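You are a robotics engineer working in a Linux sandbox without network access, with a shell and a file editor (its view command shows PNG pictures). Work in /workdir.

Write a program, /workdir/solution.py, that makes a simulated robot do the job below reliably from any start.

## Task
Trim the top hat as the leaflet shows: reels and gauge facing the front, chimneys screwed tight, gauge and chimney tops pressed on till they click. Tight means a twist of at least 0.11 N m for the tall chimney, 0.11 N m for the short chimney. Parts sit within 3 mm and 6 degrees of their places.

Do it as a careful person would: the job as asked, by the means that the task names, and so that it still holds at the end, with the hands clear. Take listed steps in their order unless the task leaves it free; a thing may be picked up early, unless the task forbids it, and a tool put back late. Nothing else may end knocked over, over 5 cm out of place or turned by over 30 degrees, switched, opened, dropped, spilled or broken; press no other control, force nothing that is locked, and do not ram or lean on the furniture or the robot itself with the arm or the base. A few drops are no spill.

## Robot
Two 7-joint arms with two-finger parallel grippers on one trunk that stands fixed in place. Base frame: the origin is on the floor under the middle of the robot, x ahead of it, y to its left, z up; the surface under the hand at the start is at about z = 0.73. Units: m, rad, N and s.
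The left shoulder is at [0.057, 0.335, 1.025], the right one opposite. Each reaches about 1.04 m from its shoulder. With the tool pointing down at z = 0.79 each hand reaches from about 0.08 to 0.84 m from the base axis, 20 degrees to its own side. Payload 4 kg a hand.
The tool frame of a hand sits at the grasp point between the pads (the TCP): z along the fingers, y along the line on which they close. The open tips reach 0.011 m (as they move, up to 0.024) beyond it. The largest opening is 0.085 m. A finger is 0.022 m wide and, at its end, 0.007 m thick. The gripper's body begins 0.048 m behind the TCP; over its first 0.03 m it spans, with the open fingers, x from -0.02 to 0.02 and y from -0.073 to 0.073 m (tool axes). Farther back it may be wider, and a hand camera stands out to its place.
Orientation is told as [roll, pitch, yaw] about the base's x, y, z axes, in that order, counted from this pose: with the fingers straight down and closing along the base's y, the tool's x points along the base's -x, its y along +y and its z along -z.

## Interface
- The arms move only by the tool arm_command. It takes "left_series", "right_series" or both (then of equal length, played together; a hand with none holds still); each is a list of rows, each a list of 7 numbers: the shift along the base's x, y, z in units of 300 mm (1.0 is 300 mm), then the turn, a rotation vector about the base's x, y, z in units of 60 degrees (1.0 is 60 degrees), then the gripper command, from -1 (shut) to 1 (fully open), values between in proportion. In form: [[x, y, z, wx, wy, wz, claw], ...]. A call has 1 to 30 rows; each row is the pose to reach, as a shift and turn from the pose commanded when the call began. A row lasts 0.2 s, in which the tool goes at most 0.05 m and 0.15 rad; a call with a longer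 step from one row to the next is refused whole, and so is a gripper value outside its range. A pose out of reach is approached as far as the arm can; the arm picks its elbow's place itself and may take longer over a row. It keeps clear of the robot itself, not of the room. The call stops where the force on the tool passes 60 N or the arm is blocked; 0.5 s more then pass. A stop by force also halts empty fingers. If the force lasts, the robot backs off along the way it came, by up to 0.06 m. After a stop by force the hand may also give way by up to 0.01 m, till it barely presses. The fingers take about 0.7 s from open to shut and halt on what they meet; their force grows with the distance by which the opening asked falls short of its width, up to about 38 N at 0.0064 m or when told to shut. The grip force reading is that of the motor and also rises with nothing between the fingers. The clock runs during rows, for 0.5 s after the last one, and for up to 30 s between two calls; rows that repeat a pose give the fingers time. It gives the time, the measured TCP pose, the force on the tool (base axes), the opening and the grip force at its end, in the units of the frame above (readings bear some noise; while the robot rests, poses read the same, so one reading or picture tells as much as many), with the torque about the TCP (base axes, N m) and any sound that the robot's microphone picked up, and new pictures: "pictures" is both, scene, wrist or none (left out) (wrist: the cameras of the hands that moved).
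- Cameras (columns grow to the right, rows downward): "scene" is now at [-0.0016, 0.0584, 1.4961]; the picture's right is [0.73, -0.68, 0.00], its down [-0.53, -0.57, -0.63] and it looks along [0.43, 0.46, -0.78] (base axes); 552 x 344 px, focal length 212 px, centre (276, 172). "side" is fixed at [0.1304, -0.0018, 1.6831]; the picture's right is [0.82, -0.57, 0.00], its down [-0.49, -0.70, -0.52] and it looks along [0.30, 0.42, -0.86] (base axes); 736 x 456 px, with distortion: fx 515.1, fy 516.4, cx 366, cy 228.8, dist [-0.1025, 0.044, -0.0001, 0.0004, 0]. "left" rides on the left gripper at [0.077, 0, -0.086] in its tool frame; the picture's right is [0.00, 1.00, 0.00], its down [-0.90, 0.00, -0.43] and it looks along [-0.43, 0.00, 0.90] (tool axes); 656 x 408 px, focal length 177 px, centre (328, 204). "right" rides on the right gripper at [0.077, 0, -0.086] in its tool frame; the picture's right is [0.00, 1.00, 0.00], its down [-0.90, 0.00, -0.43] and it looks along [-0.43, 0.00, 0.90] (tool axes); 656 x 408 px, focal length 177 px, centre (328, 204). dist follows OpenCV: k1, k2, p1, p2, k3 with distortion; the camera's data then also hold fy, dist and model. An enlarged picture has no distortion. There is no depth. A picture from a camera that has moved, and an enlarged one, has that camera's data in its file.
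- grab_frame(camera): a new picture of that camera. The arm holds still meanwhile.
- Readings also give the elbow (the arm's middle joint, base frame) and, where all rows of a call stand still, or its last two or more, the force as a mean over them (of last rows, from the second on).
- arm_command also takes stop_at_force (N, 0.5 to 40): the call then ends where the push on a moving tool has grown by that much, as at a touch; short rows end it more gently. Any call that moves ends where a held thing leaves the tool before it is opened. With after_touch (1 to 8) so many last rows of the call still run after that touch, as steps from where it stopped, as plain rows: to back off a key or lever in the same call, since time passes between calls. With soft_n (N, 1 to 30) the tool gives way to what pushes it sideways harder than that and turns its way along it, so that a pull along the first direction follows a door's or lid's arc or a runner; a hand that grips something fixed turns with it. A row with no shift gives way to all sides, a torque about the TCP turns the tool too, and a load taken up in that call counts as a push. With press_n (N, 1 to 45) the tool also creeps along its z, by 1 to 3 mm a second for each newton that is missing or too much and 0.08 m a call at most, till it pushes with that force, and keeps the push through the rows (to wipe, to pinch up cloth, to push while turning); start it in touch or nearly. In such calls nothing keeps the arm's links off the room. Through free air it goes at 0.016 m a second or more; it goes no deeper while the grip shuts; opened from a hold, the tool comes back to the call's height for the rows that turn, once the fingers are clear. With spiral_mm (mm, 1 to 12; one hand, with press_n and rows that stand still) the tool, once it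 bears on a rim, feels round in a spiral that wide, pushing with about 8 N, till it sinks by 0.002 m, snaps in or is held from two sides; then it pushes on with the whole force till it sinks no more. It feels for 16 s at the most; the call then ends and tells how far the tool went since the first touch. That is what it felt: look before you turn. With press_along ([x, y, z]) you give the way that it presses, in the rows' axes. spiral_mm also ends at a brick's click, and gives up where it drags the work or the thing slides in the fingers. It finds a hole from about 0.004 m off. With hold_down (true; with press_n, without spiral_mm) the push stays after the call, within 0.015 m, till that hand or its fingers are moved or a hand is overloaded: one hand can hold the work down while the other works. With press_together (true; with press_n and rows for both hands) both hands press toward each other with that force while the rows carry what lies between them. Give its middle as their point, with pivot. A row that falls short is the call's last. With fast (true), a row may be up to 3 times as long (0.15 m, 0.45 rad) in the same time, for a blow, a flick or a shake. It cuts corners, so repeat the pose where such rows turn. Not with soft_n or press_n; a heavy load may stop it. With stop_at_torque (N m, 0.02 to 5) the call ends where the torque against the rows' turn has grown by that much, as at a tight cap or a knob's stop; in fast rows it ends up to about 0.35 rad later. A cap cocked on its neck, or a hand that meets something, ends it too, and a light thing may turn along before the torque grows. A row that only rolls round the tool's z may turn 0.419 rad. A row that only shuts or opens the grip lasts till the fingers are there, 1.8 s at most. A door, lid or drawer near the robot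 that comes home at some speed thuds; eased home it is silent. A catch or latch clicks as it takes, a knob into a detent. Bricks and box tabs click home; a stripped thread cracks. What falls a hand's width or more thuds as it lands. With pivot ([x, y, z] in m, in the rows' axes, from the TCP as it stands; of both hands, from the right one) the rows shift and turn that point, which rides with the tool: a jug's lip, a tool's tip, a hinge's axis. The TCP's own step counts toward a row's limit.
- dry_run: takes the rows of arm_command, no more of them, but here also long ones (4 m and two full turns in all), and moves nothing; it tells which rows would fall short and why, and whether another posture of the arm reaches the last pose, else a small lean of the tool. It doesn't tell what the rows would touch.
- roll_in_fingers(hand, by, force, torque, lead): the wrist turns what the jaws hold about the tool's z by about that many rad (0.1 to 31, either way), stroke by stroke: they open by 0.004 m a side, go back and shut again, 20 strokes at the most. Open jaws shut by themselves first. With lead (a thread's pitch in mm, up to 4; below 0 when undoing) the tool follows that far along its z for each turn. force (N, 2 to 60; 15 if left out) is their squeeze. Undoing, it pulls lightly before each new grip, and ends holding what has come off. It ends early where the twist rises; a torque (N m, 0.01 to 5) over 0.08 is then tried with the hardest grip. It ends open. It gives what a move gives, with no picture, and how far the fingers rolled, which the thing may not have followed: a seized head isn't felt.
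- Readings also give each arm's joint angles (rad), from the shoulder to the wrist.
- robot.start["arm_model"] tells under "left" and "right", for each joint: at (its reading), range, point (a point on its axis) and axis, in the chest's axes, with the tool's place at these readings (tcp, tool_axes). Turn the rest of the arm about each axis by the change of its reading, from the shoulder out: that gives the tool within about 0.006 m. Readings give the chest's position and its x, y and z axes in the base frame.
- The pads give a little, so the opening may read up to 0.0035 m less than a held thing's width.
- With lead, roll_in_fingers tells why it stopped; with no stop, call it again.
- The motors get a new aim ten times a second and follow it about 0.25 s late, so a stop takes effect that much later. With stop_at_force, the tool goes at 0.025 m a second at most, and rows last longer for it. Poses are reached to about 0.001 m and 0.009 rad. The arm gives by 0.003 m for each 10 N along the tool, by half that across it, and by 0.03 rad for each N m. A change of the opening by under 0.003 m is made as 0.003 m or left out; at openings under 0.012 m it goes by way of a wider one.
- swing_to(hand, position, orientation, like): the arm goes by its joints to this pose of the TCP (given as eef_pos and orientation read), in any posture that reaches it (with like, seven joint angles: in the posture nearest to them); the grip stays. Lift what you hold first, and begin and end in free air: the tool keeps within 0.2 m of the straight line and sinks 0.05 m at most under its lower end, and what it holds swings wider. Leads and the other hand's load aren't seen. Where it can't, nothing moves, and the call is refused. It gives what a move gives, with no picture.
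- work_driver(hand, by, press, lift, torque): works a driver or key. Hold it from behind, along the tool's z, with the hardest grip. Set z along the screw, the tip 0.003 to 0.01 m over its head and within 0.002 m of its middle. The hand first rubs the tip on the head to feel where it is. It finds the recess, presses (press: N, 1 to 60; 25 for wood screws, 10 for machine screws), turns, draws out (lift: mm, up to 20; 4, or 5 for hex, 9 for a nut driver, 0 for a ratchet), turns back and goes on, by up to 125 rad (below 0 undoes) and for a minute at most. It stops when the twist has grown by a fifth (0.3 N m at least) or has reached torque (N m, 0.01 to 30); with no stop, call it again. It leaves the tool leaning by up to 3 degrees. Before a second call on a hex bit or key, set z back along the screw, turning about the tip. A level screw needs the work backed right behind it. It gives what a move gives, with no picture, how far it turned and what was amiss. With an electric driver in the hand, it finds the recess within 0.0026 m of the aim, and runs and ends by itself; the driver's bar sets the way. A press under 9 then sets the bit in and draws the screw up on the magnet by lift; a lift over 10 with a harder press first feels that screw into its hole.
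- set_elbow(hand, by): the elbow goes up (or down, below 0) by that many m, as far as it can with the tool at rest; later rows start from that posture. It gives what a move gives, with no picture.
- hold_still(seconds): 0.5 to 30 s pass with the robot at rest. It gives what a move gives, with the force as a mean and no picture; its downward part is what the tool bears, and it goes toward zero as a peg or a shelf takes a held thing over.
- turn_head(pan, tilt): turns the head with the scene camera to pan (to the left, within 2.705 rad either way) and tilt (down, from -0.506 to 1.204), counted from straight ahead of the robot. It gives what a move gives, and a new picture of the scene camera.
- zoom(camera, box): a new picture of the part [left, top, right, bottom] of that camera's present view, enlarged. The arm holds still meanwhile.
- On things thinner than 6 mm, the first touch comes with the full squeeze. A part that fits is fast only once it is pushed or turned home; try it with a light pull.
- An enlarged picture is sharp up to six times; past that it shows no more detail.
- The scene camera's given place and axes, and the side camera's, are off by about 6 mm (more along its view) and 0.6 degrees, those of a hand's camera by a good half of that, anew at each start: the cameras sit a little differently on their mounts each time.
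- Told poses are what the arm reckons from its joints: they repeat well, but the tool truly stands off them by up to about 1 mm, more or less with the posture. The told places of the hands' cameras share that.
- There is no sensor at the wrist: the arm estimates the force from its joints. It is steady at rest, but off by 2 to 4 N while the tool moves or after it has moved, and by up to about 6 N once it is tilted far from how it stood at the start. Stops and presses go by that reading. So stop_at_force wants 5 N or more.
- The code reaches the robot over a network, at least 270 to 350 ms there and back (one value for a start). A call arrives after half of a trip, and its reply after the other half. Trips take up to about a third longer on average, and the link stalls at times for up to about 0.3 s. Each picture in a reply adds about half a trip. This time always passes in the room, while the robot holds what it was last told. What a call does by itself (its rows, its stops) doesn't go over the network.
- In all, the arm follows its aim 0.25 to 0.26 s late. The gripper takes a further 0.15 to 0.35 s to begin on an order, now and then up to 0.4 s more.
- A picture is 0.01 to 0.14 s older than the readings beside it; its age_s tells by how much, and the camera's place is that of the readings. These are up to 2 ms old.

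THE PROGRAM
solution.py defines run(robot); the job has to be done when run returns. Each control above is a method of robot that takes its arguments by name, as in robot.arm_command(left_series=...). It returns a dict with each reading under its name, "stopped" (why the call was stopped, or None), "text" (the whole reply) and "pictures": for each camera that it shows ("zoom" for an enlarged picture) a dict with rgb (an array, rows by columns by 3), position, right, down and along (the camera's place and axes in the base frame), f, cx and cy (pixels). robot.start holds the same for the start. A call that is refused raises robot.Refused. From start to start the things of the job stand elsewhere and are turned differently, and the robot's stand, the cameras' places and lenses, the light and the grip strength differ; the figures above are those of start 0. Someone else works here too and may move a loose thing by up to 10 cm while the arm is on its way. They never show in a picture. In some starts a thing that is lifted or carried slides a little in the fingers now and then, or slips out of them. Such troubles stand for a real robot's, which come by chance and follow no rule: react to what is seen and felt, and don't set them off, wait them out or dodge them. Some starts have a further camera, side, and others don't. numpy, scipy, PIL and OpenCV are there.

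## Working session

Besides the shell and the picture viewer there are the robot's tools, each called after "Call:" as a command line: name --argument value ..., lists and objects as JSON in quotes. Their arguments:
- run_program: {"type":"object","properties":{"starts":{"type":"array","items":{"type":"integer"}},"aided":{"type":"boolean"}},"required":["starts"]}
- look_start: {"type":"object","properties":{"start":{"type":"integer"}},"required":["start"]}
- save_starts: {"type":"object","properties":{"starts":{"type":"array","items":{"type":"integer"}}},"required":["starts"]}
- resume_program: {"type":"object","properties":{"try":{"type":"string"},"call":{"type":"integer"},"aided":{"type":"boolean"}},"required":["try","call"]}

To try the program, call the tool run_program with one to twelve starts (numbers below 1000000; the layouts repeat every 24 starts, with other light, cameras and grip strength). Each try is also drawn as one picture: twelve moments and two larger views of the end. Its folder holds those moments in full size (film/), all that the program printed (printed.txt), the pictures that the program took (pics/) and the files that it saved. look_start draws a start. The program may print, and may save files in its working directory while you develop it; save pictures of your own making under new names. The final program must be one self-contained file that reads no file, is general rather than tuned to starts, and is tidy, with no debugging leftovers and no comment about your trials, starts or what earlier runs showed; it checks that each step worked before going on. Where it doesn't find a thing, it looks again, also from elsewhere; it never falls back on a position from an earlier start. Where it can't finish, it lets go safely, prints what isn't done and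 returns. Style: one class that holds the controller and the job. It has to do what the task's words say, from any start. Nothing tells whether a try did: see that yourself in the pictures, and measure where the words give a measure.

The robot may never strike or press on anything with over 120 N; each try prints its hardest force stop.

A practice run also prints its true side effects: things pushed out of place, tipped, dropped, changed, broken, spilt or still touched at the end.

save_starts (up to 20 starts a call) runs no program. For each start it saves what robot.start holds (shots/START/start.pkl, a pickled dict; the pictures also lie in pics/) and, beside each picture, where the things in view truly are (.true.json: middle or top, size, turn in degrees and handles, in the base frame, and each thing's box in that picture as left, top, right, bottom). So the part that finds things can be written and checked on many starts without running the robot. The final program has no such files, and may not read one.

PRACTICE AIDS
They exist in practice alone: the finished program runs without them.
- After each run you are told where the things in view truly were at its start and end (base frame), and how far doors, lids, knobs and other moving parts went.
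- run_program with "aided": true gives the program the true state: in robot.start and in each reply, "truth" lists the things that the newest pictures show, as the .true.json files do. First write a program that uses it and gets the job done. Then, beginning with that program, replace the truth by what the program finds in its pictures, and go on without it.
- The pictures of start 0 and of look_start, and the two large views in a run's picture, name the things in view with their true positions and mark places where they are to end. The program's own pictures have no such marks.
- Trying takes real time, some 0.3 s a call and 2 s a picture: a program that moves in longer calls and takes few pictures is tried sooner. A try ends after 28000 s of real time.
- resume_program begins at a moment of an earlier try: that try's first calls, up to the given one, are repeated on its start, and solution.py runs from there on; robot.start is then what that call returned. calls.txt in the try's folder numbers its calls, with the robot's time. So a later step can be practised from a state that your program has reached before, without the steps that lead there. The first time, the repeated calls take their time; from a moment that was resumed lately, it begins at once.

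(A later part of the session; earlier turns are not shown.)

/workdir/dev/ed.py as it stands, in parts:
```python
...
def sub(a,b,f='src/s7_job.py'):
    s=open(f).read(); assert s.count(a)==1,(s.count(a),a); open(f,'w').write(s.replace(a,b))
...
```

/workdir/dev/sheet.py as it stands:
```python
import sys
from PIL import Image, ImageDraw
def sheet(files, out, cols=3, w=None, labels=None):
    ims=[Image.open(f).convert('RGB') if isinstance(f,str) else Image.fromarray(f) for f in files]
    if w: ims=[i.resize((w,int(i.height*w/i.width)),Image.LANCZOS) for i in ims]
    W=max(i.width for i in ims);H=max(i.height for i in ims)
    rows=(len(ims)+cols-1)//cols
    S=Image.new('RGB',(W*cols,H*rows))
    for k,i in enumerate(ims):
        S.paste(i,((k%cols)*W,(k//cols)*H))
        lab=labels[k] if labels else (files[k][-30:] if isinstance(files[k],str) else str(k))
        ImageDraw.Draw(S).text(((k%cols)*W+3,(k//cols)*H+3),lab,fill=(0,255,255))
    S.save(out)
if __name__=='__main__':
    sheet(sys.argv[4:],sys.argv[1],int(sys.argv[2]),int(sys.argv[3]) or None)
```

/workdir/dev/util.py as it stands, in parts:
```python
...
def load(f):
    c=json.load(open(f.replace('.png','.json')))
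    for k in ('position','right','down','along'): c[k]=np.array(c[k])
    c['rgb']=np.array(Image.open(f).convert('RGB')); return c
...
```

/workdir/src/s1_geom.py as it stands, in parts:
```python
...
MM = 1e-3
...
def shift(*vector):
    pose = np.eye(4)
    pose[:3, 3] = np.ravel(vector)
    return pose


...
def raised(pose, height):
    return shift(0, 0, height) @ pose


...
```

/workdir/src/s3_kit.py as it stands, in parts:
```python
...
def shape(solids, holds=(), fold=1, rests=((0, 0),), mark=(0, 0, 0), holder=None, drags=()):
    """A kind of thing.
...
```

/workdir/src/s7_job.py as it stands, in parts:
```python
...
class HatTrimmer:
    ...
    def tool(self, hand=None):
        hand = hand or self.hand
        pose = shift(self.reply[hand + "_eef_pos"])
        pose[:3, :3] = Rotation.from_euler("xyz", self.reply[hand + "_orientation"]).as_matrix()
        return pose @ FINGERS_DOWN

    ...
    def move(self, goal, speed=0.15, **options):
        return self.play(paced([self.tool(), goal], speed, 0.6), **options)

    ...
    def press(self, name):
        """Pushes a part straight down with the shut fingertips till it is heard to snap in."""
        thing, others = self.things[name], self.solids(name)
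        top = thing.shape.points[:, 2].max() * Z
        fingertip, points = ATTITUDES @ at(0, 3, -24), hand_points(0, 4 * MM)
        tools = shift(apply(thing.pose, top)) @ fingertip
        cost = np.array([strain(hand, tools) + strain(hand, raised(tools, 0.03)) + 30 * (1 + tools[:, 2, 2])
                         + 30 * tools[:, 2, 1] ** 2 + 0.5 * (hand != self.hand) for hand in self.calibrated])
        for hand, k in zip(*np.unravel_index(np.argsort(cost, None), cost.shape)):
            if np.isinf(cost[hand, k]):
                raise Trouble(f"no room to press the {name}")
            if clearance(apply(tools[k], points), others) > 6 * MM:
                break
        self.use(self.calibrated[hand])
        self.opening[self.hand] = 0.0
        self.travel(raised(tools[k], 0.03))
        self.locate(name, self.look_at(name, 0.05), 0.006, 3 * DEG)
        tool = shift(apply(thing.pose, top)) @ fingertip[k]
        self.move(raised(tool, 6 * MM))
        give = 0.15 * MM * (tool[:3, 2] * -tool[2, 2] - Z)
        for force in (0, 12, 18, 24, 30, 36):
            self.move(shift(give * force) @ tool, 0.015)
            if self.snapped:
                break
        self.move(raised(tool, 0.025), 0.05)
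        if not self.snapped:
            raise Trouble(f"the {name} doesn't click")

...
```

```bash
cd /workdir; cat src/s6_find.py; cat dev/log.py dev/truth.py dev/x7.py dev/L.sh dev/ed.py
```

```text
# ---------------------------------------------------------------- finding things, and ways to move them

# Rounds of looking: places of the camera, and the spots it takes pictures of (mm on the board).
SURVEY = [([(170, -150), (420, -30), (300, 230)], [(130, -110), (370, -110), (190, 90), (400, 90), (290, 250)]),
          ([(-200, -120), (-300, 70)], [(-320, 0)]),
          ([(-150, -170), (90, -150)], [(-150, -120), (0, -130), (0, 60)]),
          ([(520, 20), (430, 280)], [(520, -80), (520, 160), (420, 360)]),
          ([(-300, 170), (-420, -80)], [(-340, 240), (-500, 100), (-460, -110)])]
HUES = {"red reel": 2, "yellow reel": 48, "green reel": 115, "blue reel": 224, "purple reel": 297}
LYING_FLAT = np.array([4 * MM, 4 * MM, 0.2 * MM, 0.1 * DEG, 0.1 * DEG, 3 * DEG])
LYING_ANYHOW = np.array([4 * MM, 4 * MM, 1.5 * MM, 4 * DEG, 4 * DEG, 4 * DEG])
SEATED = np.array([1.5 * MM, 1.5 * MM, 0.5 * MM, 1.5 * DEG, 1.5 * DEG, 3 * DEG])


def likely_hats(views):
    """The poses at which wide pictures show the outline of a hat best."""
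    solids = [rod(140, 0, 5, "felt", rims="top"), HAT.solids[1]]
    offsets, found = grid(0.05, 0.008), []
    for x, y in itertools.product(np.arange(0.25, 1.1, 0.1), np.arange(-0.8, 0.9, 0.1)):
        pose = flat_pose(x, y, BOARD_TOP)
        scores = search(views, solids, [pose], offsets, 0.008)[0]
        found.append((scores.max(), shift(offsets[scores.argmax()]) @ pose))
    poses = []
    for score, pose in sorted(found, key=lambda pair: -pair[0]):
        if score > 0.18 and all(np.linalg.norm(pose[:3, 3] - other[:3, 3]) > 0.08 for other in poses):
            poses.append(pose)
    return poses[:2]


def band_sightings(views, spots, screens):
    """Where the band may lie near the spots: (share of edges that fit, shape, pose, False)."""
    offsets, found = grid(0.04, 0.004), []
    for tile in np.concatenate([spot + grid(0.16, 0.08) for spot in spots]):
        scores = search(views, BAND.solids[:1], [shift(tile)], offsets, 0.004, screens)[0]
        found.append((scores.max(), shift(tile + offsets[scores.argmax()])))
    score, pose = max(found, key=lambda pair: pair[0])
    if score < 0.15:
        return []
    pose, _ = fit_pose(views, BAND.solids[:1], pose, LYING_FLAT, screens)
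    poses = [pose @ at(0, 0, 0, yaw) for yaw in np.arange(0, 360, 1.5)]
    scores = search(views, BAND.solids[1:], poses, grid(2 * MM, 2 * MM), 2 * MM, placed(BAND.solids[:1], pose))
    pose, share = fit_pose(views, BAND.solids, poses[scores.max(1).argmax()], LYING_FLAT, screens)
    return [(share, BAND, flat_pose(*pose[:2, 3], BOARD_TOP, heading(pose)), False)]


def peaks(points, scores, least, most):
    """The points with the highest scores, 2 cm apart at least."""
    spots, scores = [], scores.copy()
    while len(spots) < most and scores.max() > least:
        spots.append(points[scores.argmax()])
        scores[np.linalg.norm(points - spots[-1], axis=1) < 0.02] = -np.inf
    return spots


def busy_spots(views, points, known, most):
    """The points over which the pictures show edges that run every way and belong to nothing known."""
    total, count = np.zeros((2, len(points)))
    over = points + 0.014 * Z
    for view in views:
        shown = in_sight(view, over, known)
        if not shown.any():
            continue
        middle = np.median(over[shown], 0)
        view = reduced(view, middle, MM)
        grain, scale = view.grain.copy(), view.f / np.linalg.norm(middle - view.camera[:3, 3])
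        for solid in view.screens:
            cv2.fillConvexPoly(grain, cv2.convexHull(np.int32(project(view, surface(solid, 0.02)))), (0, 0))
        pixels = project(view, edges(known, view.camera[:3, 3], 2 * MM)[0])
        for pixel in pixels[inside(view, pixels, 0)]:
            cv2.circle(grain, np.int32(pixel + 0.5).tolist(), 3, (0, 0), -1)
        grain *= np.linalg.norm(grain, axis=2, keepdims=True)
        busy = (cv2.GaussianBlur(np.linalg.norm(grain, axis=2), (0, 0), 8 * MM * scale)
                - np.linalg.norm(cv2.GaussianBlur(grain, (0, 0), 8 * MM * scale), axis=2))
        total += shown * np.sqrt(np.maximum(sample(busy, project(view, over)[:, None])[:, 0, 0], 0))
        count += shown
    return peaks(points, total / (count + 0.3), 0.12, most)


def gleam(view, points):
    """By how much a picture is whiter at the points than anywhere on a ring of a ball's size round them."""
    white = cv2.GaussianBlur(np.log(view.rgb.min(2) + np.float32(30)), (0, 0), 2)
    ring = circle(12 * MM, 0, 6 * MM)[0] @ view.camera[:3, :3].T
    values = sample(white, project(view, points[:, None] + np.vstack([np.zeros(3), ring])))[..., 0]
    return values[:, 0] - values[:, 1:].max(1)


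def gleaming_spots(views, points, known, most):
    over = points + 0.023 * Z
    scores = [np.clip(gleam(view, over), 0, 0.2) * in_sight(view, over, known, -2 * MM) for view in views]
    return peaks(points, np.sum(scores, 0), 0.05, most)


def tint(views, points, screens, normals=None, palest=256):
    """The median chroma at points of a surface, as a complex number whose angle is the hue; 0 if unseen."""
    colours = []
    for view in views:
        shown = in_sight(view, points, screens, -1.5 * MM)
        if normals is not None:
            shown &= np.sum(unit(view.camera[:3, 3] - points) * normals, 1) > 0.25
        pixels = sample(view.rgb, project(view, points)[:, None])[shown, 0]
        colours += list(pixels[pixels.min(1) < palest])
    if len(colours) < 5:
        return 0j
    chroma = np.log(np.array(colours) + 10.0) @ np.exp(2j * np.pi / 3 * np.arange(3))
    return complex(np.median(chroma.real), np.median(chroma.imag))


def reel_name(views, pose, screens):
    """The name of the reel at a pose, after the colour of its thread; None if that isn't to be seen."""
    points = np.concatenate([circle(13 * MM, z * MM, 3 * MM)[0] for z in (10, 14, 18, 22)])
    chroma = tint(views, apply(pose, points), screens + placed(REEL.solids[::2], pose),
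                  unit(points * (1, 1, 0)) @ pose[:3, :3].T)
    if abs(chroma) > 0.2:
        return min(HUES, key=lambda name: abs(wrap(np.angle(chroma) - HUES[name] * DEG)))


def face_forward(views, pose, screens):
    """The gauge's pose, turned about if that puts its pale face, not its brass back, where the model has it."""
    disc = apply(DIAL, circle(9 * MM, 7 * MM, 2 * MM)[0])
    poses = [pose, pose @ at(0, 0, 0, 180)]
    return min(poses, key=lambda side: abs(tint(views, apply(side, disc), screens, -side[:3, 1])) or 0.55)


def evidence(views, kind, pose, share, screens):
    """How sure it is that a part is there, by the share of its edges that fit and by its looks.

    The ball mirrors what is round it, so its outline is faint; its white highlight gives it away.
    """
    if kind is not BALL and kind is not CONE:
        return share
    core = apply(pose, kind.mark + 0.6 * (kind.points - kind.mark))
    chroma = tint(views, core, screens, palest=170)
    if kind is CONE:
        return share * (abs(chroma) > 0.25 and 33 * DEG < np.angle(chroma) < 70 * DEG)
    gleams = [gleam(view, core).max() for view in views if in_sight(view, core, screens).mean() > 0.7]
    return (share + 0.25) * (bool(gleams) and np.median(gleams) > 0.04 and abs(chroma) < 0.45)


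def views_of(views, point):
    """From each place of the camera the picture that shows a point best."""
    views = [view for view in views if inside(view, project(view, point), 25)]
    views = sorted(views, key=lambda view: -np.max(abs(project(view, point) / view.size - 0.5)))
    return list({view.camera[:3, 3].round(2).tobytes(): view for view in views}.values())


def part_sightings(views, kinds, spot, lying, screens):
    """The best fits of the kinds at a spot: (evidence, shape, pose, whether in a holder)."""
    screens = [solid for solid in screens if np.linalg.norm(solid.middle - spot) < solid.size + 0.15]
    views = [view for view in views_of(views, spot + 0.014 * Z) if in_sight(view, spot[None] + 0.014 * Z, screens)[0]]
    offsets, found = grid(0.022 if lying else 0.016, 0.002), []
    for kind in kinds if views else ():
        ways = [(rest, kind.solids) for rest in kind.rests if (tilt(rest) > DEG) == lying]
        if kind.holder and not lying:
            ways = [(np.eye(4), kind.holder.solids + kind.solids)]
        for rest, solids in ways:
            count = 1 if kind.fold > 2 and not lying else 48 if kind is PLATE else 24
            poses = [shift(spot) @ at(0, 0, 0, 360 * k / count) @ rest for k in range(count)]
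            scores = search(views, solids, poses, offsets, 0.002, screens)
            scores[:, np.linalg.norm(offsets, axis=1) > 0.01] *= kind is not BALL
            which, where = np.unravel_index(scores.argmax(), scores.shape)
            found.append((scores.max(), kind, solids, shift(offsets[where]) @ poses[which]))
    sightings = []
    for score, kind, solids, pose in sorted(found, key=lambda entry: -entry[0])[:3]:
        if score > 0.15 or kind is BALL:
            spread = LYING_ANYHOW * (1, 1, 2, 1, 1, 1.5) if lying or kind is PLATE else LYING_FLAT * (1, 1, 1, 1, 1, 3)
            pose, share = fit_pose(views, solids, pose, spread, screens)
            pose = face_forward(views, pose, screens) if kind is GAUGE else pose
            share = evidence(views, kind, pose, share, screens) - 0.1 * (len(views) < 2) - 0.08 * (lying and kind is BALL)
            sightings.append((share, kind, pose, solids is not kind.solids))
    return sightings


def cheapest_chain(cost, penalty=5.0, most=3):
    """The cheapest moves (from, to, hold) from node 0 to node 1, given each hold's cost at each node."""
    to_go = np.where(np.arange(len(cost)) == 1, 0.0, np.inf)
    levels = []
    for _ in range(most if len(cost) > 2 else 1):
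        arrive = cost + to_go[:, None]
        ends, leave = arrive.argmin(0), cost + arrive.min(0)
        holds, to_go = leave.argmin(1), leave.min(1) + penalty
        levels.append((ends, holds, to_go[0]))
        to_go[:2] = np.inf
    count = int(np.argmin([level[2] for level in levels]))
    if np.isinf(levels[count][2]):
        return []
    chain, node = [], 0
    for ends, holds, _ in levels[count::-1]:
        chain.append((node, ends[holds[node]], holds[node]))
        node = chain[-1][1]
    return chain




# ================================================================ dev logging
import pickle, time, re
def pack(view):
    d={k:v for k,v in vars(view).items() if k in('camera','f','centre','screens')}
    d['png']=cv2.imencode('.png',view.rgb)[1]; return d
class Dev(HatTrimmer):
    def __init__(s,robot):
        super().__init__(robot); s.T=list(robot.start.get('truth') or []); s.n=0; s.ncall=0; s.fresh=[]; s.t0=time.time()
    def say(s,*a): print('[%d|%.0f]'%(s.ncall,s.reply['time']),*a,file=open('log.txt','a'))
    def call(s,name,**a):
        s.ncall+=1; r=super().call(name,**a)
        if r.get('truth') is not None and name in('zoom','grab_frame'):
            s.fresh=list(r['truth']); names={t['name'] for t in s.fresh}
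            s.T=s.fresh+[t for t in s.T if t['name'] not in names or ('feather' in t['name'] and not any(np.linalg.norm(np.subtract(t['centre'],o['centre']))<.02 for o in s.fresh))]
        extra=[l for l in r['text'].split('\n') if re.search('heard|reach',l,re.I)]
        if name=='swing_to': s.say('swing',s.hand,np.round(r[s.hand+'_joint angles'],2),'psi %.0f'%(s.swivel()/DEG))
        if name=='roll_in_fingers': s.tw.append('%.2f%s'%(r.get('fingers rolled',9),'!' if r['stopped'] else ''))
        elif r.get('stopped') or extra:
            s.say('   ',name,'stopped:',r.get('stopped'),'F',np.round(r.get(s.hand+'_wrist_force',0),1),extra or '')
        return r
    def picture(s,points,margin):
        v=super().picture(points,margin); s.n+=1
        pickle.dump(dict(view=pack(v),tool=s.tool(),hand=s.hand,width=s.width(),mount=s.mount[s.hand],truth=s.fresh,allT=s.T,call=s.ncall,
             by=[f.name for f in __import__('traceback').extract_stack()][::-1][1:6],on_hat=list(s.on_hat),
             things={k:(t.pose,t.entry) for k,t in s.things.items()},held=s.held and dict(vars(s.held))),open('v%03d.pkl'%s.n,'wb'))
        return v
    def vs(s,name):
        t=s.things.get(name); return versus(s.T,name,t.shape,t.pose) if t and s.T else ''
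    def calibrate(s):
        m=s.mount[s.hand]; super().calibrate(); d,w=difference(m,s.mount[s.hand])
        s.say('calibrated',s.hand,s.calibrated,np.round(d*1e3,1),np.round(w/DEG,2),s.vs('hat'))
    def find_hat(s):
        super().find_hat(); s.say('hat',s.vs('hat'))
    def locate(s,name,view,*a,**k):
        n0=len(SHARES); before=s.things[name].pose; ok=super().locate(name,view,*a,**k); d,w=difference(before,s.things[name].pose)
        s.say('  locate v%d'%s.n,name,ok,*['%.2f'%x for x in SHARES[n0:]],'moved',np.round(d*1e3,1),'%.1f'%(np.linalg.norm(w)/DEG),'err',s.vs(name)); return ok
    def look_in_hand(s):
        n0=s.n; h=s.held; before=h.pose; ref=not h.imprint; super().look_in_hand(); k=s.things[h.name].shape; m=shift(k.mark); P=s.tool()@h.pose
        c=centre_of(h.name,k,P); t=true_of(s.fresh,h.name,c)
        s.say('  %s v%d'%('BLIND' if n0==s.n else 'ref' if ref else 'inhand',s.n),'' if before is h.pose else 'SLID %s'%np.round(np.r_[difference(before@m,h.pose@m)][[0,2,4]]/(MM,MM,DEG),1),t and 'true-est tool %s tilt %d/%.0f'%(np.round((t['centre']-c)@s.tool()[:3,:3]*1e3,1),t['tilt'],tilt(P)/DEG))
    def plan(s,name):
        t0=time.time(); m=super().plan(name); lean=lambda T:np.arccos(min(1,-T[2,2]))/DEG; P=s.things[name].pose@m.grasp
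        s.say('PLAN',name,m.hand,'lean %.0f/%.0f'%(lean(P),lean(m.goal)),'w %.1f'%(m.width*1e3),'' if m.place is LEAFLET[name] else '(stop)','%.1fs'%(time.time()-t0)); return m
    def grip(s,opening):
        w=super().grip(opening)
        if not opening and not getattr(s,'tw',0): s.say('  grip %.1f'%(w*1e3))
        return w
    def put(s,place,goal):
        super().put(place,goal); s.say('  put: above goal',np.round((s.tool()@s.held.pose-s.where(place))[:3,3]*1e3,1))
    def check(s,name):
        try: super().check(name)
        finally: s.say('  check v%d'%s.n,name,name in s.on_hat,'%.2f'%LAST[0],s.vs(name),s.seated(name))
    def seated(s,name):
        h=true_of(s.T,'hat'); 
        if h is None or name not in s.things: return ''
        H=flat_pose(*h['centre'][:2],BOARD_TOP,h['yaw']*DEG); t=true_of(s.T,name,s.things[name].pose[:3,3])
        return t and 'TRUE in hat %s foot %.0f yaw %.0f tilt %d'%(np.round(apply(inverse(H),t['centre'])*1e3,1),(t['foot_top_z'][0]-BOARD_TOP)*1e3,wrap((t['yaw']-h['yaw'])*DEG)/DEG,t['tilt'])
    def press(s,name):
        s.save(); s.say('PRESS',name)
        try: super().press(name)
        finally: s.say('  pressed lean %.0f'%(np.arccos(min(1,-s.tool()[2,2]))/DEG),s.snapped)
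    def save(s):
        d={k:v for k,v in vars(s).items() if k not in('robot','reply','things','mistakes','t0','lens')}
        d['things']={k:(t.pose,t.entry) for k,t in s.things.items()}; d['lens']={h:{k:v for k,v in l.items() if k!='truth'} for h,l in s.lens.items()}
        d['where_']=list(s.reply['left_eef_pos'])+list(s.reply['right_eef_pos']); pickle.dump(d,open('state_%d_%d.pkl'%(s.ncall,s.reply['time']*10),'wb'))
    def bring(s,name): s.tw=[]; s.save(); s.say('BRING',name); super().bring(name)
    def screw(s,name):
        s.save(); s.say('SCREW',name); s.tw=[0]
        try: super().screw(name)
        finally: s.say('  twists',*s.tw,'lean %.0f'%(np.arccos(min(1,-s.tool()[2,2]))/DEG),s.seated(name),'hat',true_of(s.T,'hat') and true_of(s.T,'hat')['yaw'])
    def drag(s,name,move,pose,mark): super().drag(name,move,pose,mark); s.say('  dragged',name,s.vs(name),'to goal',np.round(np.r_[difference(s.things[name].pose,pose)][[0,1,5]]/(MM,MM,DEG),1))
    def slide_hat(s,pose,name): s.save(); s.say('SLIDE',name); super().slide_hat(pose,name); s.say('  hat',s.vs('hat'))
    def get_ready(s):
        if 'board' not in s.things: super().get_ready()
    def find_card(s):
        super().find_card(); r=inverse(s.things['hat'].pose)@s.things['leaflet'].pose; s.say('card v%d %.2f'%(s.n,LAST[0]),np.round(r[:2,3]*1e3),'%.1f'%(heading(r)/DEG))
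    def look_over(s,eyes,spots):
        n=s.n; r=super().look_over(eyes,spots); s.say('round',n+1,s.n,s.hand); return r
    def look_closely(s,spot):
        n=s.n; r=super().look_closely(spot); s.say('close',n+1,s.n,np.round(apply(inverse(s.things['board'].pose),spot)*1e3),s.missing()); return r
    def accept(s,views,sight,least):
        old=set(s.things); super().accept(views,sight,least)
        for k in s.things:
            if k not in old: s.things[k].share=max(x[0] for x in sight if x[2] is s.things[k].pose)
    def survey(s,names):
        try: HatTrimmer.survey(s,names)
        finally:
            ok=[]
            for k,v in s.things.items():
                if k in names:
                    c=centre_of(k,v.shape,v.pose); t=true_of(s.T,k,c); sh=getattr(v,'share',0)
                    if t is None or np.linalg.norm(c-t['centre'])>0.003 or abs(tilt(v.pose)/DEG-t['tilt'])>4 or (v.shape.fold<=2 and abs(wrap((heading(v.pose)-t['yaw']*DEG)*v.shape.fold))>12*DEG): s.say('  found',k,s.vs(k),'%.2f'%sh)
                    else: ok.append('%s %.2f'%(k[:3]+k[-1],sh))
            s.say('  ok',*ok,'missing',s.missing())
_init=Trouble.__init__
def _loud(self,*a):
    _init(self,*a)
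    if DEV and a[0]!='too many tries':
        DEV[0].say('TROUBLE',*a); COUNT[0]+=1
        if COUNT[0]>PATIENCE: raise Quit(a[0])
class Quit(Exception): pass
COUNT=[0]; PATIENCE=5; RESUME=None
def restored(robot,path,cls=None):
    s=object.__new__(cls or Dev); d=pickle.load(open(path,'rb')); kinds={**KIT,'hat':HAT,'board':BOARD,'leaflet':CARD}
    d.setdefault('snapped',False); d.setdefault('done',[n for n in d['on_hat'][1:] if not LEAFLET[n].joint or n in d['tight']])
    vars(s).update(d); s.things={k:Record(shape=kinds[k],pose=p,entry=e) for k,(p,e) in d['things'].items()}
    s.robot,s.reply,s.mistakes,s.t0=robot,robot.start,[],time.time(); return s
Trouble.__init__=_loud; DEV=[]
LAST=[0]; SHARES=[]
_fit_edges=fit_edges
def fit_edges(*a,**k):
    r=_fit_edges(*a,**k); LAST[0]=r[1]; SHARES.append(r[1]); return r
def state_for(robot):
    import glob,os
    now=robot.start['time']; T=[t for t in robot.start.get('truth') or [] if t['name']=='felt top hat']
    F=[f for f in glob.glob('/workdir/runs/*/state_*_*.pkl') if abs(int(f[:-4].split('_')[-1])-now*10)<8]
    def score(f):
        d=pickle.load(open(f,'rb'))
        if 'where_' in d: return (np.linalg.norm(np.subtract(d['where_'],robot.start['left_eef_pos']+robot.start['right_eef_pos']))>0.002,-os.path.getmtime(f))
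        return (0.5+(T and np.linalg.norm(d['things']['hat'][0][:2,3]-T[0]['centre'][:2])>0.01),-os.path.getmtime(f))
    f=min(F,key=score); print('resumed from',f,now); return restored(robot,f)
def run(robot):
    DEV.append(state_for(robot) if robot.start['time']>1 else Dev(robot))
    try: DEV[0].run()
    except (Trouble,Quit) as e: print('FAILED',e)
    print('real %.0f s, sim %.0f s, pictures %d'%(time.time()-DEV[0].t0,DEV[0].reply['time'],DEV[0].n))
NAMES={'hat':'felt top hat','band':'leather hatband','plate':'crown plate','cone':'cone cowl','ball':'ball whistle','gauge':'steam gauge','board':'grey project board'}
def true_of(T,name,near=None):
    key=NAMES.get(name, 'copper feather' if name.endswith(' feather') else name.replace(' reel',' thread reel'))
    c=[t for t in T if t['name']==key]
    if near is not None and c: return min(c,key=lambda t:np.linalg.norm(np.array(t['centre'])-near))
    return c[0] if c else None
def centre_of(name,kind,pose):
    if name=='hat': return apply(pose,(0,0,0.055))
    if name=='band': return apply(pose,(0,-0.0148,0.017))
    return apply(pose,(kind.points.min(0)+kind.points.max(0))/2*(0,0,1))
def versus(T,name,kind,pose):
    if name in('board','leaflet') or 'holder' in name: return ''
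    c=centre_of(name,kind,pose); t=true_of(T,name,c)
    if t is None: return 'notruth'
    d=(c-t['centre'])*1e3
    s='d(%.1f %.1f %.1f)'%tuple(d)+' tilt %.0f/%d'%(tilt(pose)/DEG,t['tilt'])
    if kind.fold<=2: s+=' dyaw %.1f'%(wrap((heading(pose)-t['yaw']*DEG)*kind.fold)/kind.fold/DEG)
    return s
def _trim(s):
    s.get_ready()
    for name in ('band','plate','gauge','right feather','left feather'):
        try: s.fit(name)
        except Trouble as e: s.say('GAVE UP',name,e)
def _press(self, name):
        thing, others = self.things[name], self.solids(name)
        top = thing.shape.points[:, 2].max() * Z
        fingertip, points = ATTITUDES @ at(0, 3, -24), hand_points(0, 4 * MM)
        tools = shift(apply(thing.pose, top)) @ fingertip
        cost = np.array([strain(hand, tools) + strain(hand, raised(tools, 0.03)) + 30 * (1 + tools[:, 2, 2])
                         + 30 * tools[:, 2, 1] ** 2 + 0.5 * (hand != self.hand) for hand in self.calibrated])
        for hand, k in zip(*np.unravel_index(np.argsort(cost, None), cost.shape)):
            if clearance(apply(tools[k], points), others) > 6 * MM:
                break
        self.use(self.calibrated[hand])
        self.opening[self.hand] = 0.0
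        self.travel(raised(tools[k], 0.03))
        self.locate(name, self.look_at(name, 0.05), 0.006, 3 * DEG)
        tool = shift(apply(thing.pose, top)) @ fingertip[k]
        self.move(raised(tool, 6 * MM))
        for n in range(22):
            self.move(raised(self.tool(), -(4 if n==0 else 2) * MM), 0.015) if 0 else self.call('arm_command',**{self.hand+'_series':[[0,0,-(4 if n==0 else 1.5)/300,0,0,0,-1]]*2})
            F=self.reply[self.hand+'_wrist_force']; self.say('    push',n,np.round((self.tool()-tool)[:3,3]*1e3,1),F,self.width())
            if self.snapped or F[2]>52: break
        self.look_at(name,0.05); self.say('    at end',self.seated(name))
        self.move(raised(tool, 0.025), 0.05); self.snapped=True
Dev.trim=_trim; HatTrimmer.press=_press
cat /workdir/runs/$1/log.txt | sed 's/stopped: stopped in row \([0-9]*\) (\(left\|right\) hand): the force on the tool changed.*got F/TOUCH row \1 F/; s/    arm_command stopped: None/    ran/; s/arm_command //' | cut -c1-${2:-170}
import re
def sub(a,b,f='src/s7_job.py'):
    s=open(f).read(); assert s.count(a)==1,(s.count(a),a); open(f,'w').write(s.replace(a,b))
def method(name,new,f='src/s7_job.py'):
    s=open(f).read(); m=re.search(r'^    def %s\(.*?\n\n(?=    def |    # -----|\ndef )'%name,s,re.S|re.M); assert m,name
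    open(f,'w').write(s[:m.start()]+(new.strip('\n')+'\n\n' if new else '')+s[m.end():])
def func(name,new,f):
    s=open(f).read()+'\0'; m=re.search(r'^def %s\(.*?(\n\n\n|\n*\0)'%name,s,re.S|re.M); assert m,name
    open(f,'w').write((s[:m.start()]+(new.strip('\n')+'\n\n\n' if new else '')+s[m.end():]).rstrip('\0'))
```

```bash
cd /workdir; cp -r src src_bak38; sh dev/L.sh 038_start9 200 | sed -n '/BRING gauge/,/BRING right/p'; ls runs/038_start9; ls runs/038_start9/film; cat runs/038_start9/printed.txt | tail -20
```

```text
[78|192] BRING gauge
[78|192] PLAN gauge left lean 0/0 w 14.0  0.0s
[80|196]   locate v34 gauge True 0.65 0.65 moved [ 0.7 -0.6  0. ] 0.2 err d(0.3 0.9 -0.3) tilt 0/0 dyaw 0.2
[83|201]   grip 14.0
[84|201]   ref v35  true-est tool [ 0.9 -0.1 -0.3] tilt 0/0
[87|207]   inhand v36  true-est tool [ 1.   0.2 -0.4] tilt 0/0
[88|207]   locate v37 plate True 0.79 0.79 0.85 moved [0.8 0.3 0. ] 0.0 err d(-0.5 1.9 -0.0) tilt 0/0 dyaw -0.0
[90|212]   put: above goal [ 0.6 -0.3 -0.6]
[93|216]   locate v38 plate True 0.73 0.73 0.89 moved [0.6 0.2 0. ] 0.2 err d(0.1 2.1 -0.0) tilt 0/0 dyaw 0.1
[93|216]   check v38 gauge True 0.62 d(-0.3 1.8 -0.8) tilt 0/0 dyaw -0.4 TRUE in hat [  0. -26. 126.] foot 96 yaw -1 tilt 0
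[93|216] PRESS gauge
[95|220]   locate v39 gauge True 0.77 0.77 0.53 moved [-1.3 -0.6  0. ] 0.1 err d(-1.5 1.2 -0.8) tilt 0/0 dyaw -0.5
[97|223]     push 0 [ 0.2 -0.4  1.4] [2.4, 2.5, 1.8] 0.0
[98|225]     push 1 [ 0.5 -0.4  0.1] [2.2, 2.3, 3.8] 0.0
[99|226]     push 2 [ 0.4 -0.5 -1.7] [1.8, 1.9, 1.9] 0.0
[100|227]     push 3 [ 0.5 -0.5 -2.6] [2.1, 1.9, 4.1] 0.0
[101|228]     push 4 [ 0.5 -0.5 -3.4] [1.7, 1.3, 2.7] 0.0
[102|230]     push 5 [ 0.2  0.  -5. ] [1.4, 1.6, 5.5] 0.0
[103|231]     push 6 [ 0.1 -0.3 -7. ] [1.7, 1.7, 5.1] 0.0
[104|232]     push 7 [ 0.3 -0.5 -8.7] [1.0, 1.3, 10.1] 0.0
[105|233]     push 8 [ 0.3 -0.8 -9.7] [2.8, 2.4, 5.2] 0.0
[106|234]     push 9 [ -0.   -0.5 -10.8] [2.2, 1.7, 8.4] 0.0
[107|236]     push 10 [  0.1  -0.6 -11.1] [1.1, 1.8, 13.5] 0.0
[108|237]     push 11 [ -0.1  -0.8 -13.3] [2.7, 0.8, 8.0] 0.0
[109|238]     push 12 [  0.5  -0.6 -15. ] [2.9, 0.2, 6.3] 0.0
[110|239]     push 13 [  0.4  -0.6 -16.5] [2.0, -0.4, 7.9] 0.0
[111|241]     push 14 [  0.6   0.  -17.4] [1.7, -0.4, 8.7] 0.0
[112|242]     push 15 [  0.5  -0.2 -18.3] [1.5, -0.4, 9.7] 0.0
[113|243]     push 16 [  0.5  -0.3 -19.4] [1.8, 0.3, 11.9] 0.0
[114|244]     push 17 [  0.6  -0.3 -19.9] [1.2, 0.1, 12.1] 0.0
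[115|246]     push 18 [  0.4  -0.2 -20.6] [0.5, 0.2, 14.2] 0.0
[116|247]     ran F [-2.2 -0.6 27. ] ['heard: snap']
[116|247]     push 19 [  0.5  -0.5 -16.6] [-2.2, -0.6, 27.0] 0.0
[117|247]     at end TRUE in hat [ -1. -25. 115.] foot 85 yaw 0 tilt 0
[118|250]   pressed lean 1 True
[118|250] BRING right feather
calls.txt
film
film.png
log.txt
pics
printed.txt
solution.py
state_118_2501.pkl
state_133_2769.pkl
state_38_1071.pkl
state_48_1339.pkl
state_63_1661.pkl
state_78_1920.pkl
state_93_2156.pkl
v001.pkl
v002.pkl
v003.pkl
v004.pkl
v005.pkl
v006.pkl
v007.pkl
v008.pkl
v009.pkl
v010.pkl
v011.pkl
v012.pkl
v013.pkl
v014.pkl
v015.pkl
v016.pkl
v017.pkl
v018.pkl
v019.pkl
v020.pkl
v021.pkl
v022.pkl
v023.pkl
v024.pkl
v025.pkl
v026.pkl
v027.pkl
v028.pkl
v029.pkl
v030.pkl
v031.pkl
v032.pkl
v033.pkl
v034.pkl
v035.pkl
v036.pkl
v037.pkl
v038.pkl
v039.pkl
v040.pkl
v041.pkl
v042.pkl
v043.pkl
v044.pkl
v045.pkl
v046.pkl
v047.pkl
v048.pkl
v049.pkl
v050.pkl
00_0s.png
01_23s.png
02_35s.png
03_57s.png
04_107s.png
05_129s.png
06_147s.png
07_175s.png
08_207s.png
09_244s.png
10_274s.png
11_309s.png
real 589 s, sim 309 s, pictures 50
```

```bash
cd /workdir; cat dev/lib.py | head -60; cat dev/c22.py; python3 - <<'E'
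import pickle,cv2,numpy as np,sys
sys.path.insert(0,'dev')
exec(open('dev/lib.py').read())
ims=[]
for k in (39,40):
    d=pickle.load(open('runs/038_start9/v%03d.pkl'%k,'rb'))
    im=cv2.imdecode(d['view']['png'],1); ims.append(im)
    print(k,[ (t['name'],t['centre'],t['foot_top_z'],t['tilt']) for t in d['truth'] if t['name'] in('steam gauge','crown plate','felt top hat')], d['tool'][:3,3])
f=cv2.imread('runs/038_start9/film/09_244s.png'); print(f.shape)
im=np.hstack(ims)[...,::-1]
f=cv2.resize(f,(im.shape[1],int(f.shape[0]*im.shape[1]/f.shape[1])))
cv2.imwrite('dev/a.png',np.vstack([im,f]))
E
```

```text
import sys,glob,pickle,time,json
sys.path.insert(0,'/workdir/dev')
for _f in sorted(glob.glob('/workdir/src/s*.py')): exec(compile(open(_f).read(),_f,'exec'))
from sheet import sheet
from util import load
np.set_printoptions(suppress=True,precision=4,linewidth=160)
def draw(view, items, scale=1, gamma=0.8):
    im=(255*(np.clip(view.rgb,0,255)/255)**gamma).astype(np.uint8)
    im=cv2.resize(im,None,fx=scale,fy=scale,interpolation=cv2.INTER_CUBIC)
    for solids,pose in items:
        P,px,n=seen_edges(view,solids,pose,4)
        for q in px[inside(view,px,0)]:
            x,y=((q+0.5)*scale).astype(int); im[y:y+max(1,scale//2+1),x:x+max(1,scale//2+1)]=(0,255,0)
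    return im
def loadv(run,k):
    d=pickle.load(open(f'/workdir/runs/{run}/v{k:03d}.pkl','rb')); v=d['view']
    rgb=cv2.imdecode(v['png'],1); cx,cy=v['centre']+0.5
    d['v']=make_view(dict(rgb=rgb,f=v['f'],cx=cx,cy=cy),v['camera'],v['screens']); return d
def rounds(run):
    import re
    return [(int(a),int(b),h) for a,b,h in re.findall(r'round (\d+) (\d+) (\w+)',logof(run))]

import os
def logof(run):
    f=f'/workdir/runs/{run}/log.txt'; return open(f if os.path.exists(f) else f'/workdir/runs/{run}/printed.txt').read()
def crop(v,pt,half,items,size=200):
    c=project(v,pt); r=half*v.f/np.linalg.norm(pt-v.camera[:3,3])*1.15; k=size/2/r
    im=cv2.warpAffine(v.rgb,np.array([[k,0,size/2-k*c[0]],[0,k,size/2-k*c[1]]]),(size,size),flags=cv2.INTER_CUBIC)
    for solids,pose in items:
        for q in seen_edges(v,solids,pose,5/k)[1]:
            x,y=((q-c)*k+size/2).round().astype(int)
            if 0<=x<size and 0<=y<size: im[y:y+1+size//300,x:x+1+size//300]=(0,255,255)
    return im
exec(open('/workdir/dev/lib.py').read()); exec(open('/workdir/dev/truth.py').read())
KINDS={**KIT,'hat':HAT,'board':BOARD,'leaflet':CARD}
ims=[];lab=[]
for a in sys.argv[1:]:
    run,k=a.split(':'); d=loadv(run,int(k)); v=d['v']
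    S=[s for n,(p,e) in d['things'].items() if n not in('board','leaflet',d['held'] and d['held']['name']) for s in placed(KINDS[n].solids,p)]
    if d['held']: S+=placed(KINDS[d['held']['name']].solids,d['tool']@d['held']['pose'])
    S.sort(key=lambda s:-np.linalg.norm(s.middle-v.camera[:3,3]))
    ims.append(draw(v,[(S,np.eye(4))])); lab.append(a+' f%.0f'%v.f)
sheet(ims,'dev/a.png',2,None,lab)
39 [('felt top hat', [0.437, 0.493, 0.794], [0.739, 0.849], 0), ('crown plate', [0.433, 0.492, 0.84], [0.831, 0.85], 0), ('steam gauge', [0.411, 0.493, 0.865], [0.835, 0.895], 0)] [0.4101 0.4926 0.9479]
40 [('felt top hat', [0.439, 0.493, 0.789], [0.734, 0.844], 0), ('crown plate', [0.436, 0.494, 0.83], [0.821, 0.84], 0), ('steam gauge', [0.414, 0.494, 0.854], [0.824, 0.884], 0)] [0.4089 0.4909 0.9013]
(400, 640, 3)
```

View /workdir/dev/a.png

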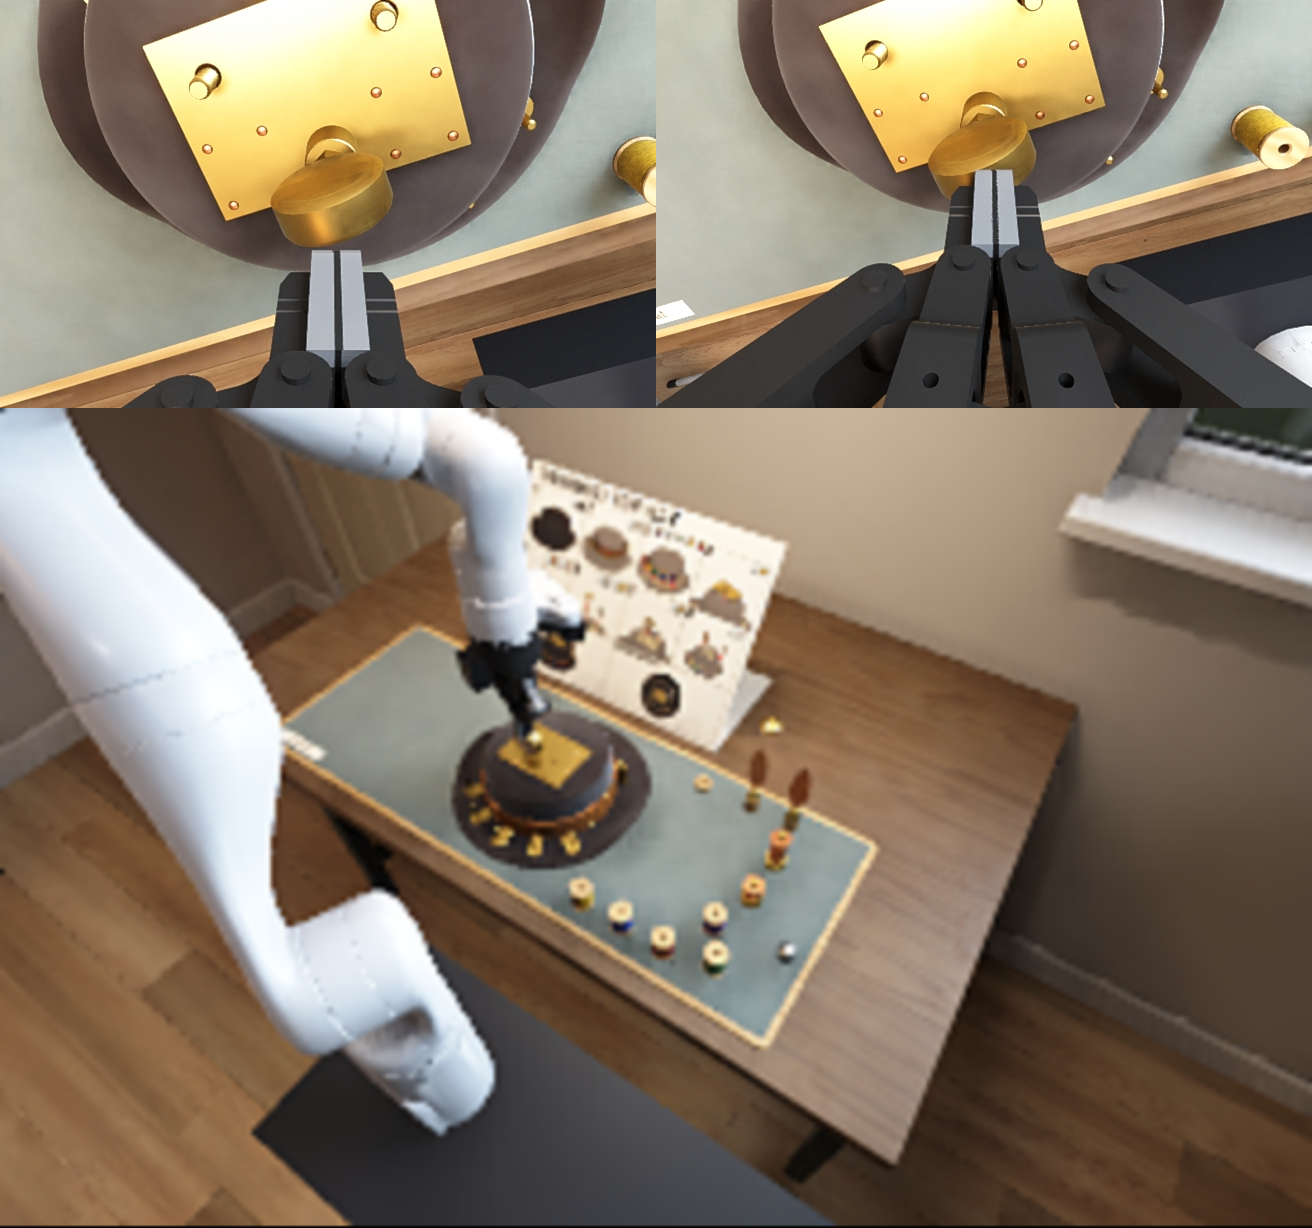

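```bash
cd /workdir; python3 - <<'E'
exec(open('/workdir/dev/ed.py').read())
sub('''        give = 0.15 * MM * (tool[:3, 2] * -tool[2, 2] - Z)
        for force in (0, 12, 18, 24, 30, 36):
            self.move(shift(give * force) @ tool, 0.015)
            if self.snapped:
                break
        self.move(raised(tool, 0.025), 0.05)
''','''        for step in [7 * MM] + [2.5 * MM] * 15:
            self.move(raised(self.tool(), -step), 0.015)
            if self.snapped or self.reply[self.hand + "_wrist_force"][2] > 36:
                break
        self.move(raised(tool, 0.035), 0.05)
''')
E
for s in 0 6 11; do echo == $s; sh dev/L.sh 038_start$s 220; done; cat dev/c26.py; cat dev/h7.py | head -60
```

```text
== 0
[1|8] swing right [-1.85  0.48 -1.85  1.68  0.46  1.6   0.04] psi 43
[2|17] swing left [-1.83  0.48 -1.84  1.67  0.46  1.61  0.04] psi 44
[4|20] hat d(3.2 5.6 0.0) tilt 0/0 dyaw -0.4
[10|33] calibrated left ['left'] [ 4.   2.3 -8.1] [ 0.05  0.2  -0.08] d(0.2 -0.1 -0.0) tilt 0/0 dyaw -0.5
[12|36] card v5 0.97 [  1. 185.] -0.6
[13|41] swing left [-1.85  0.48 -1.85  1.67  0.46  1.6   0.04] psi 44
[29|58] round 6 17 left
[33|94] close 18 19 [313. 130.   0.] ['band', 'right feather', 'left feather', 'first feather holder', 'second feather holder']
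[37|111] close 20 21 [254. 127.   0.] ['band', 'left feather', 'second feather holder']
[41|130] round 22 23 left
[50|150] round 24 29 left
[56|167] round 30 33 left
[65|185] round 34 39 left
[65|185] TROUBLE not seen anywhere: left feather
[65|185]   found right feather d(-1.0 -1.2 -0.0) tilt 0/0 dyaw 6.1 0.49
[65|185]   ok plae 0.78 shoy 0.61 cone 0.68 gaue 0.58 blul 0.72 redl 0.73 purl 0.76 yell 0.74 taly 0.64 grel 0.75 ball 0.69 band 0.70 missing ['left feather']
== 6
[1|8] swing right [-1.85  0.48 -1.84  1.67  0.45  1.6   0.05] psi 43
[2|16] swing left [-1.84  0.48 -1.85  1.68  0.46  1.6   0.04] psi 43
[4|20] hat d(2.1 -2.3 0.1) tilt 0/0 dyaw 1.2
[10|32] calibrated left ['left'] [-1.5  1.5  2.8] [-0.06 -0.1  -0.08] d(-0.4 -0.1 0.1) tilt 0/0 dyaw -0.3
[12|35] card v5 0.97 [ 15. 181.] 2.1
[13|40] swing left [-1.84  0.48 -1.85  1.67  0.46  1.61  0.04] psi 44
[29|58] round 6 17 left
[33|94] close 18 19 [312. 129.   0.] ['band', 'cone', 'gauge', 'right feather', 'left feather', 'gauge holder', 'first feather holder', 'second feather holder']
[37|112] close 20 21 [178. 121.   0.] ['band', 'cone', 'gauge', 'gauge holder']
[42|128] round 22 23 left
[46|140] close 24 25 [-379. -143.   -0.] ['cone']
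[50|148] close 26 27 [-417.   66.   -0.] ['cone']
[58|159] round 28 33 left
[64|172] round 34 37 left
[68|181] close 38 39 [ 497. -189.    0.] ['cone']
[77|196] round 40 45 left
[77|196] TROUBLE not seen anywhere: cone
[77|196]   ok plae 0.78 shoy 0.67 blul 0.63 taly 0.67 purl 0.73 grel 0.74 redl 0.74 yell 0.68 ball 0.69 rigr 0.61 lefr 0.55 gaue 0.65 band 0.69 missing ['cone']
== 11
[1|8] swing right [-1.85  0.47 -1.84  1.67  0.45  1.6   0.05] psi 43
[2|16] swing left [-1.84  0.48 -1.85  1.67  0.46  1.6   0.04] psi 44
[4|20] hat d(-1.3 -0.9 0.1) tilt 0/0 dyaw -0.9
[10|32] calibrated left ['left'] [-2.3 -0.8  0.1] [0.03 0.19 0.01] d(-0.2 0.7 0.1) tilt 0/0 dyaw 0.1
[13|37] card v5 0.88 [  5. 186.] -1.5
[28|54] round 6 17 left
[32|91] close 18 19 [200.  93.   0.] ['band', 'short chimney', 'ball', 'gauge', 'gauge holder']
[36|108] close 20 21 [340.  10.   0.] ['band', 'short chimney', 'ball']
[41|122] round 22 23 left
[45|133] close 24 25 [-393. -135.   -1.] ['ball']
[49|138] close 26 27 [-330. -134.   -1.] ['ball']
[57|148] round 28 33 left
[61|156] close 34 35 [ 143. -159.    0.] ['ball']
[67|164] round 36 39 left
[71|172] close 40 41 [424. 143.   0.] ['ball']
[80|184] round 42 47 left
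[80|184] TROUBLE not seen anywhere: ball
[80|184]   ok plae 0.81 rigr 0.66 redl 0.75 lefr 0.60 purl 0.76 blul 0.64 grel 0.74 taly 0.75 cone 0.72 yell 0.77 gaue 0.59 shoy 0.61 band 0.73 missing ['ball']
exec(open('/workdir/dev/lib.py').read()); exec(open('/workdir/dev/truth.py').read())
import re
KINDS={**KIT,'hat':HAT,'board':BOARD,'leaflet':CARD}
def rebuild(d):
    s=object.__new__(HatTrimmer); s.things={k:Record(shape=KINDS[k],pose=p,entry=e) for k,(p,e) in d['things'].items()}
    s.on_hat=list(d['on_hat']); s.held=d['held'] and Record(**d['held']); s.hand=d['hand']; s.tool=lambda hand=None:d['tool']; return s
if __name__=='__main__':
  for run in sorted(glob.glob('/workdir/runs/'+sys.argv[1])):
    run=os.path.basename(run)
    for k,name in re.findall(r'check v(\d+) ([a-z ]+) (?:True|False)',logof(run)):
        d=loadv(run,int(k)); v=d['v']
        if 'on_hat' not in d: continue
        s=rebuild(d); place=LEAFLET[name]; kind=place.shape
        s.locate(place.carrier,v,0.006,3*DEG); target=s.where(place); sc=s.screens(name)
        if place.joint=='screw': target=raised(target,THREAD)
        out=[]
        SP=np.array([1.5*MM,1.5*MM,0.5*MM,1.5*DEG,1.5*DEG,3*DEG])
        for h in (0,4,8,12):
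            pose,share=track([v],kind.solids,[raised(target,h*MM)],0.004,1.5*MM,SP,sc)
            out.append('%.2f (%.1f %.1f)'%(max(share,evidence([v],kind,pose,share,sc)),np.hypot(*(pose-target)[:2,3])*1e3,(pose-target)[2,3]*1e3))
        t=true_of(d['truth'],name,target[:3,3])
        print(run[:3],run[9:],k,name[:7].ljust(7),*out,t and np.round((t['centre']-centre_of(name,kind,target))*1e3,1))
exec(open('/workdir/dev/h5.py').read().split("if __name__")[0])
def crop(v,pt,half,items,size=200):
    c=project(v,pt); r=half*v.f/np.linalg.norm(pt-v.camera[:3,3])*1.15; k=size/2/r
    im=cv2.warpAffine(v.rgb,np.array([[k,0,size/2-k*c[0]],[0,k,size/2-k*c[1]]]),(size,size),flags=cv2.INTER_CUBIC)
    for solids,pose in items:
        for q in seen_edges(v,solids,pose,3)[1]:
            x,y=((q-c)*k+size/2).round().astype(int)
            if 0<=x<size and 0<=y<size: im[y,x]=(255,0,0)
    return im
if __name__=='__main__':
  ims=[]; name=sys.argv[1]; half=float(sys.argv[2])
  for n,run in RUN.items():
    RR=rounds(run); T=loadv(run,RR[-1][1])['allT']; TT=true_things(T)
    V=[loadv(run,i)['v'] for a,z,h in RR for i in range(a,z+1)]
    for nm,k,p in TT:
        if nm==name:
            pt=apply(p,k.mark); W=[w for w in V if inside(w,project(w,pt),30)]
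            W=sorted({w.camera[:3,3].round(2).tobytes():w for w in sorted(W,key=lambda w:w.f)}.values(),key=lambda w:-w.f/np.linalg.norm(pt-w.camera[:3,3]))[:4]
            ims+=[crop(w,pt,half,[(k.solids,fit_pose([w],k.solids,p,LYING_FLAT/3)[0])]) for w in W]
  sheet(ims[:24],'dev/a.png',8)
```

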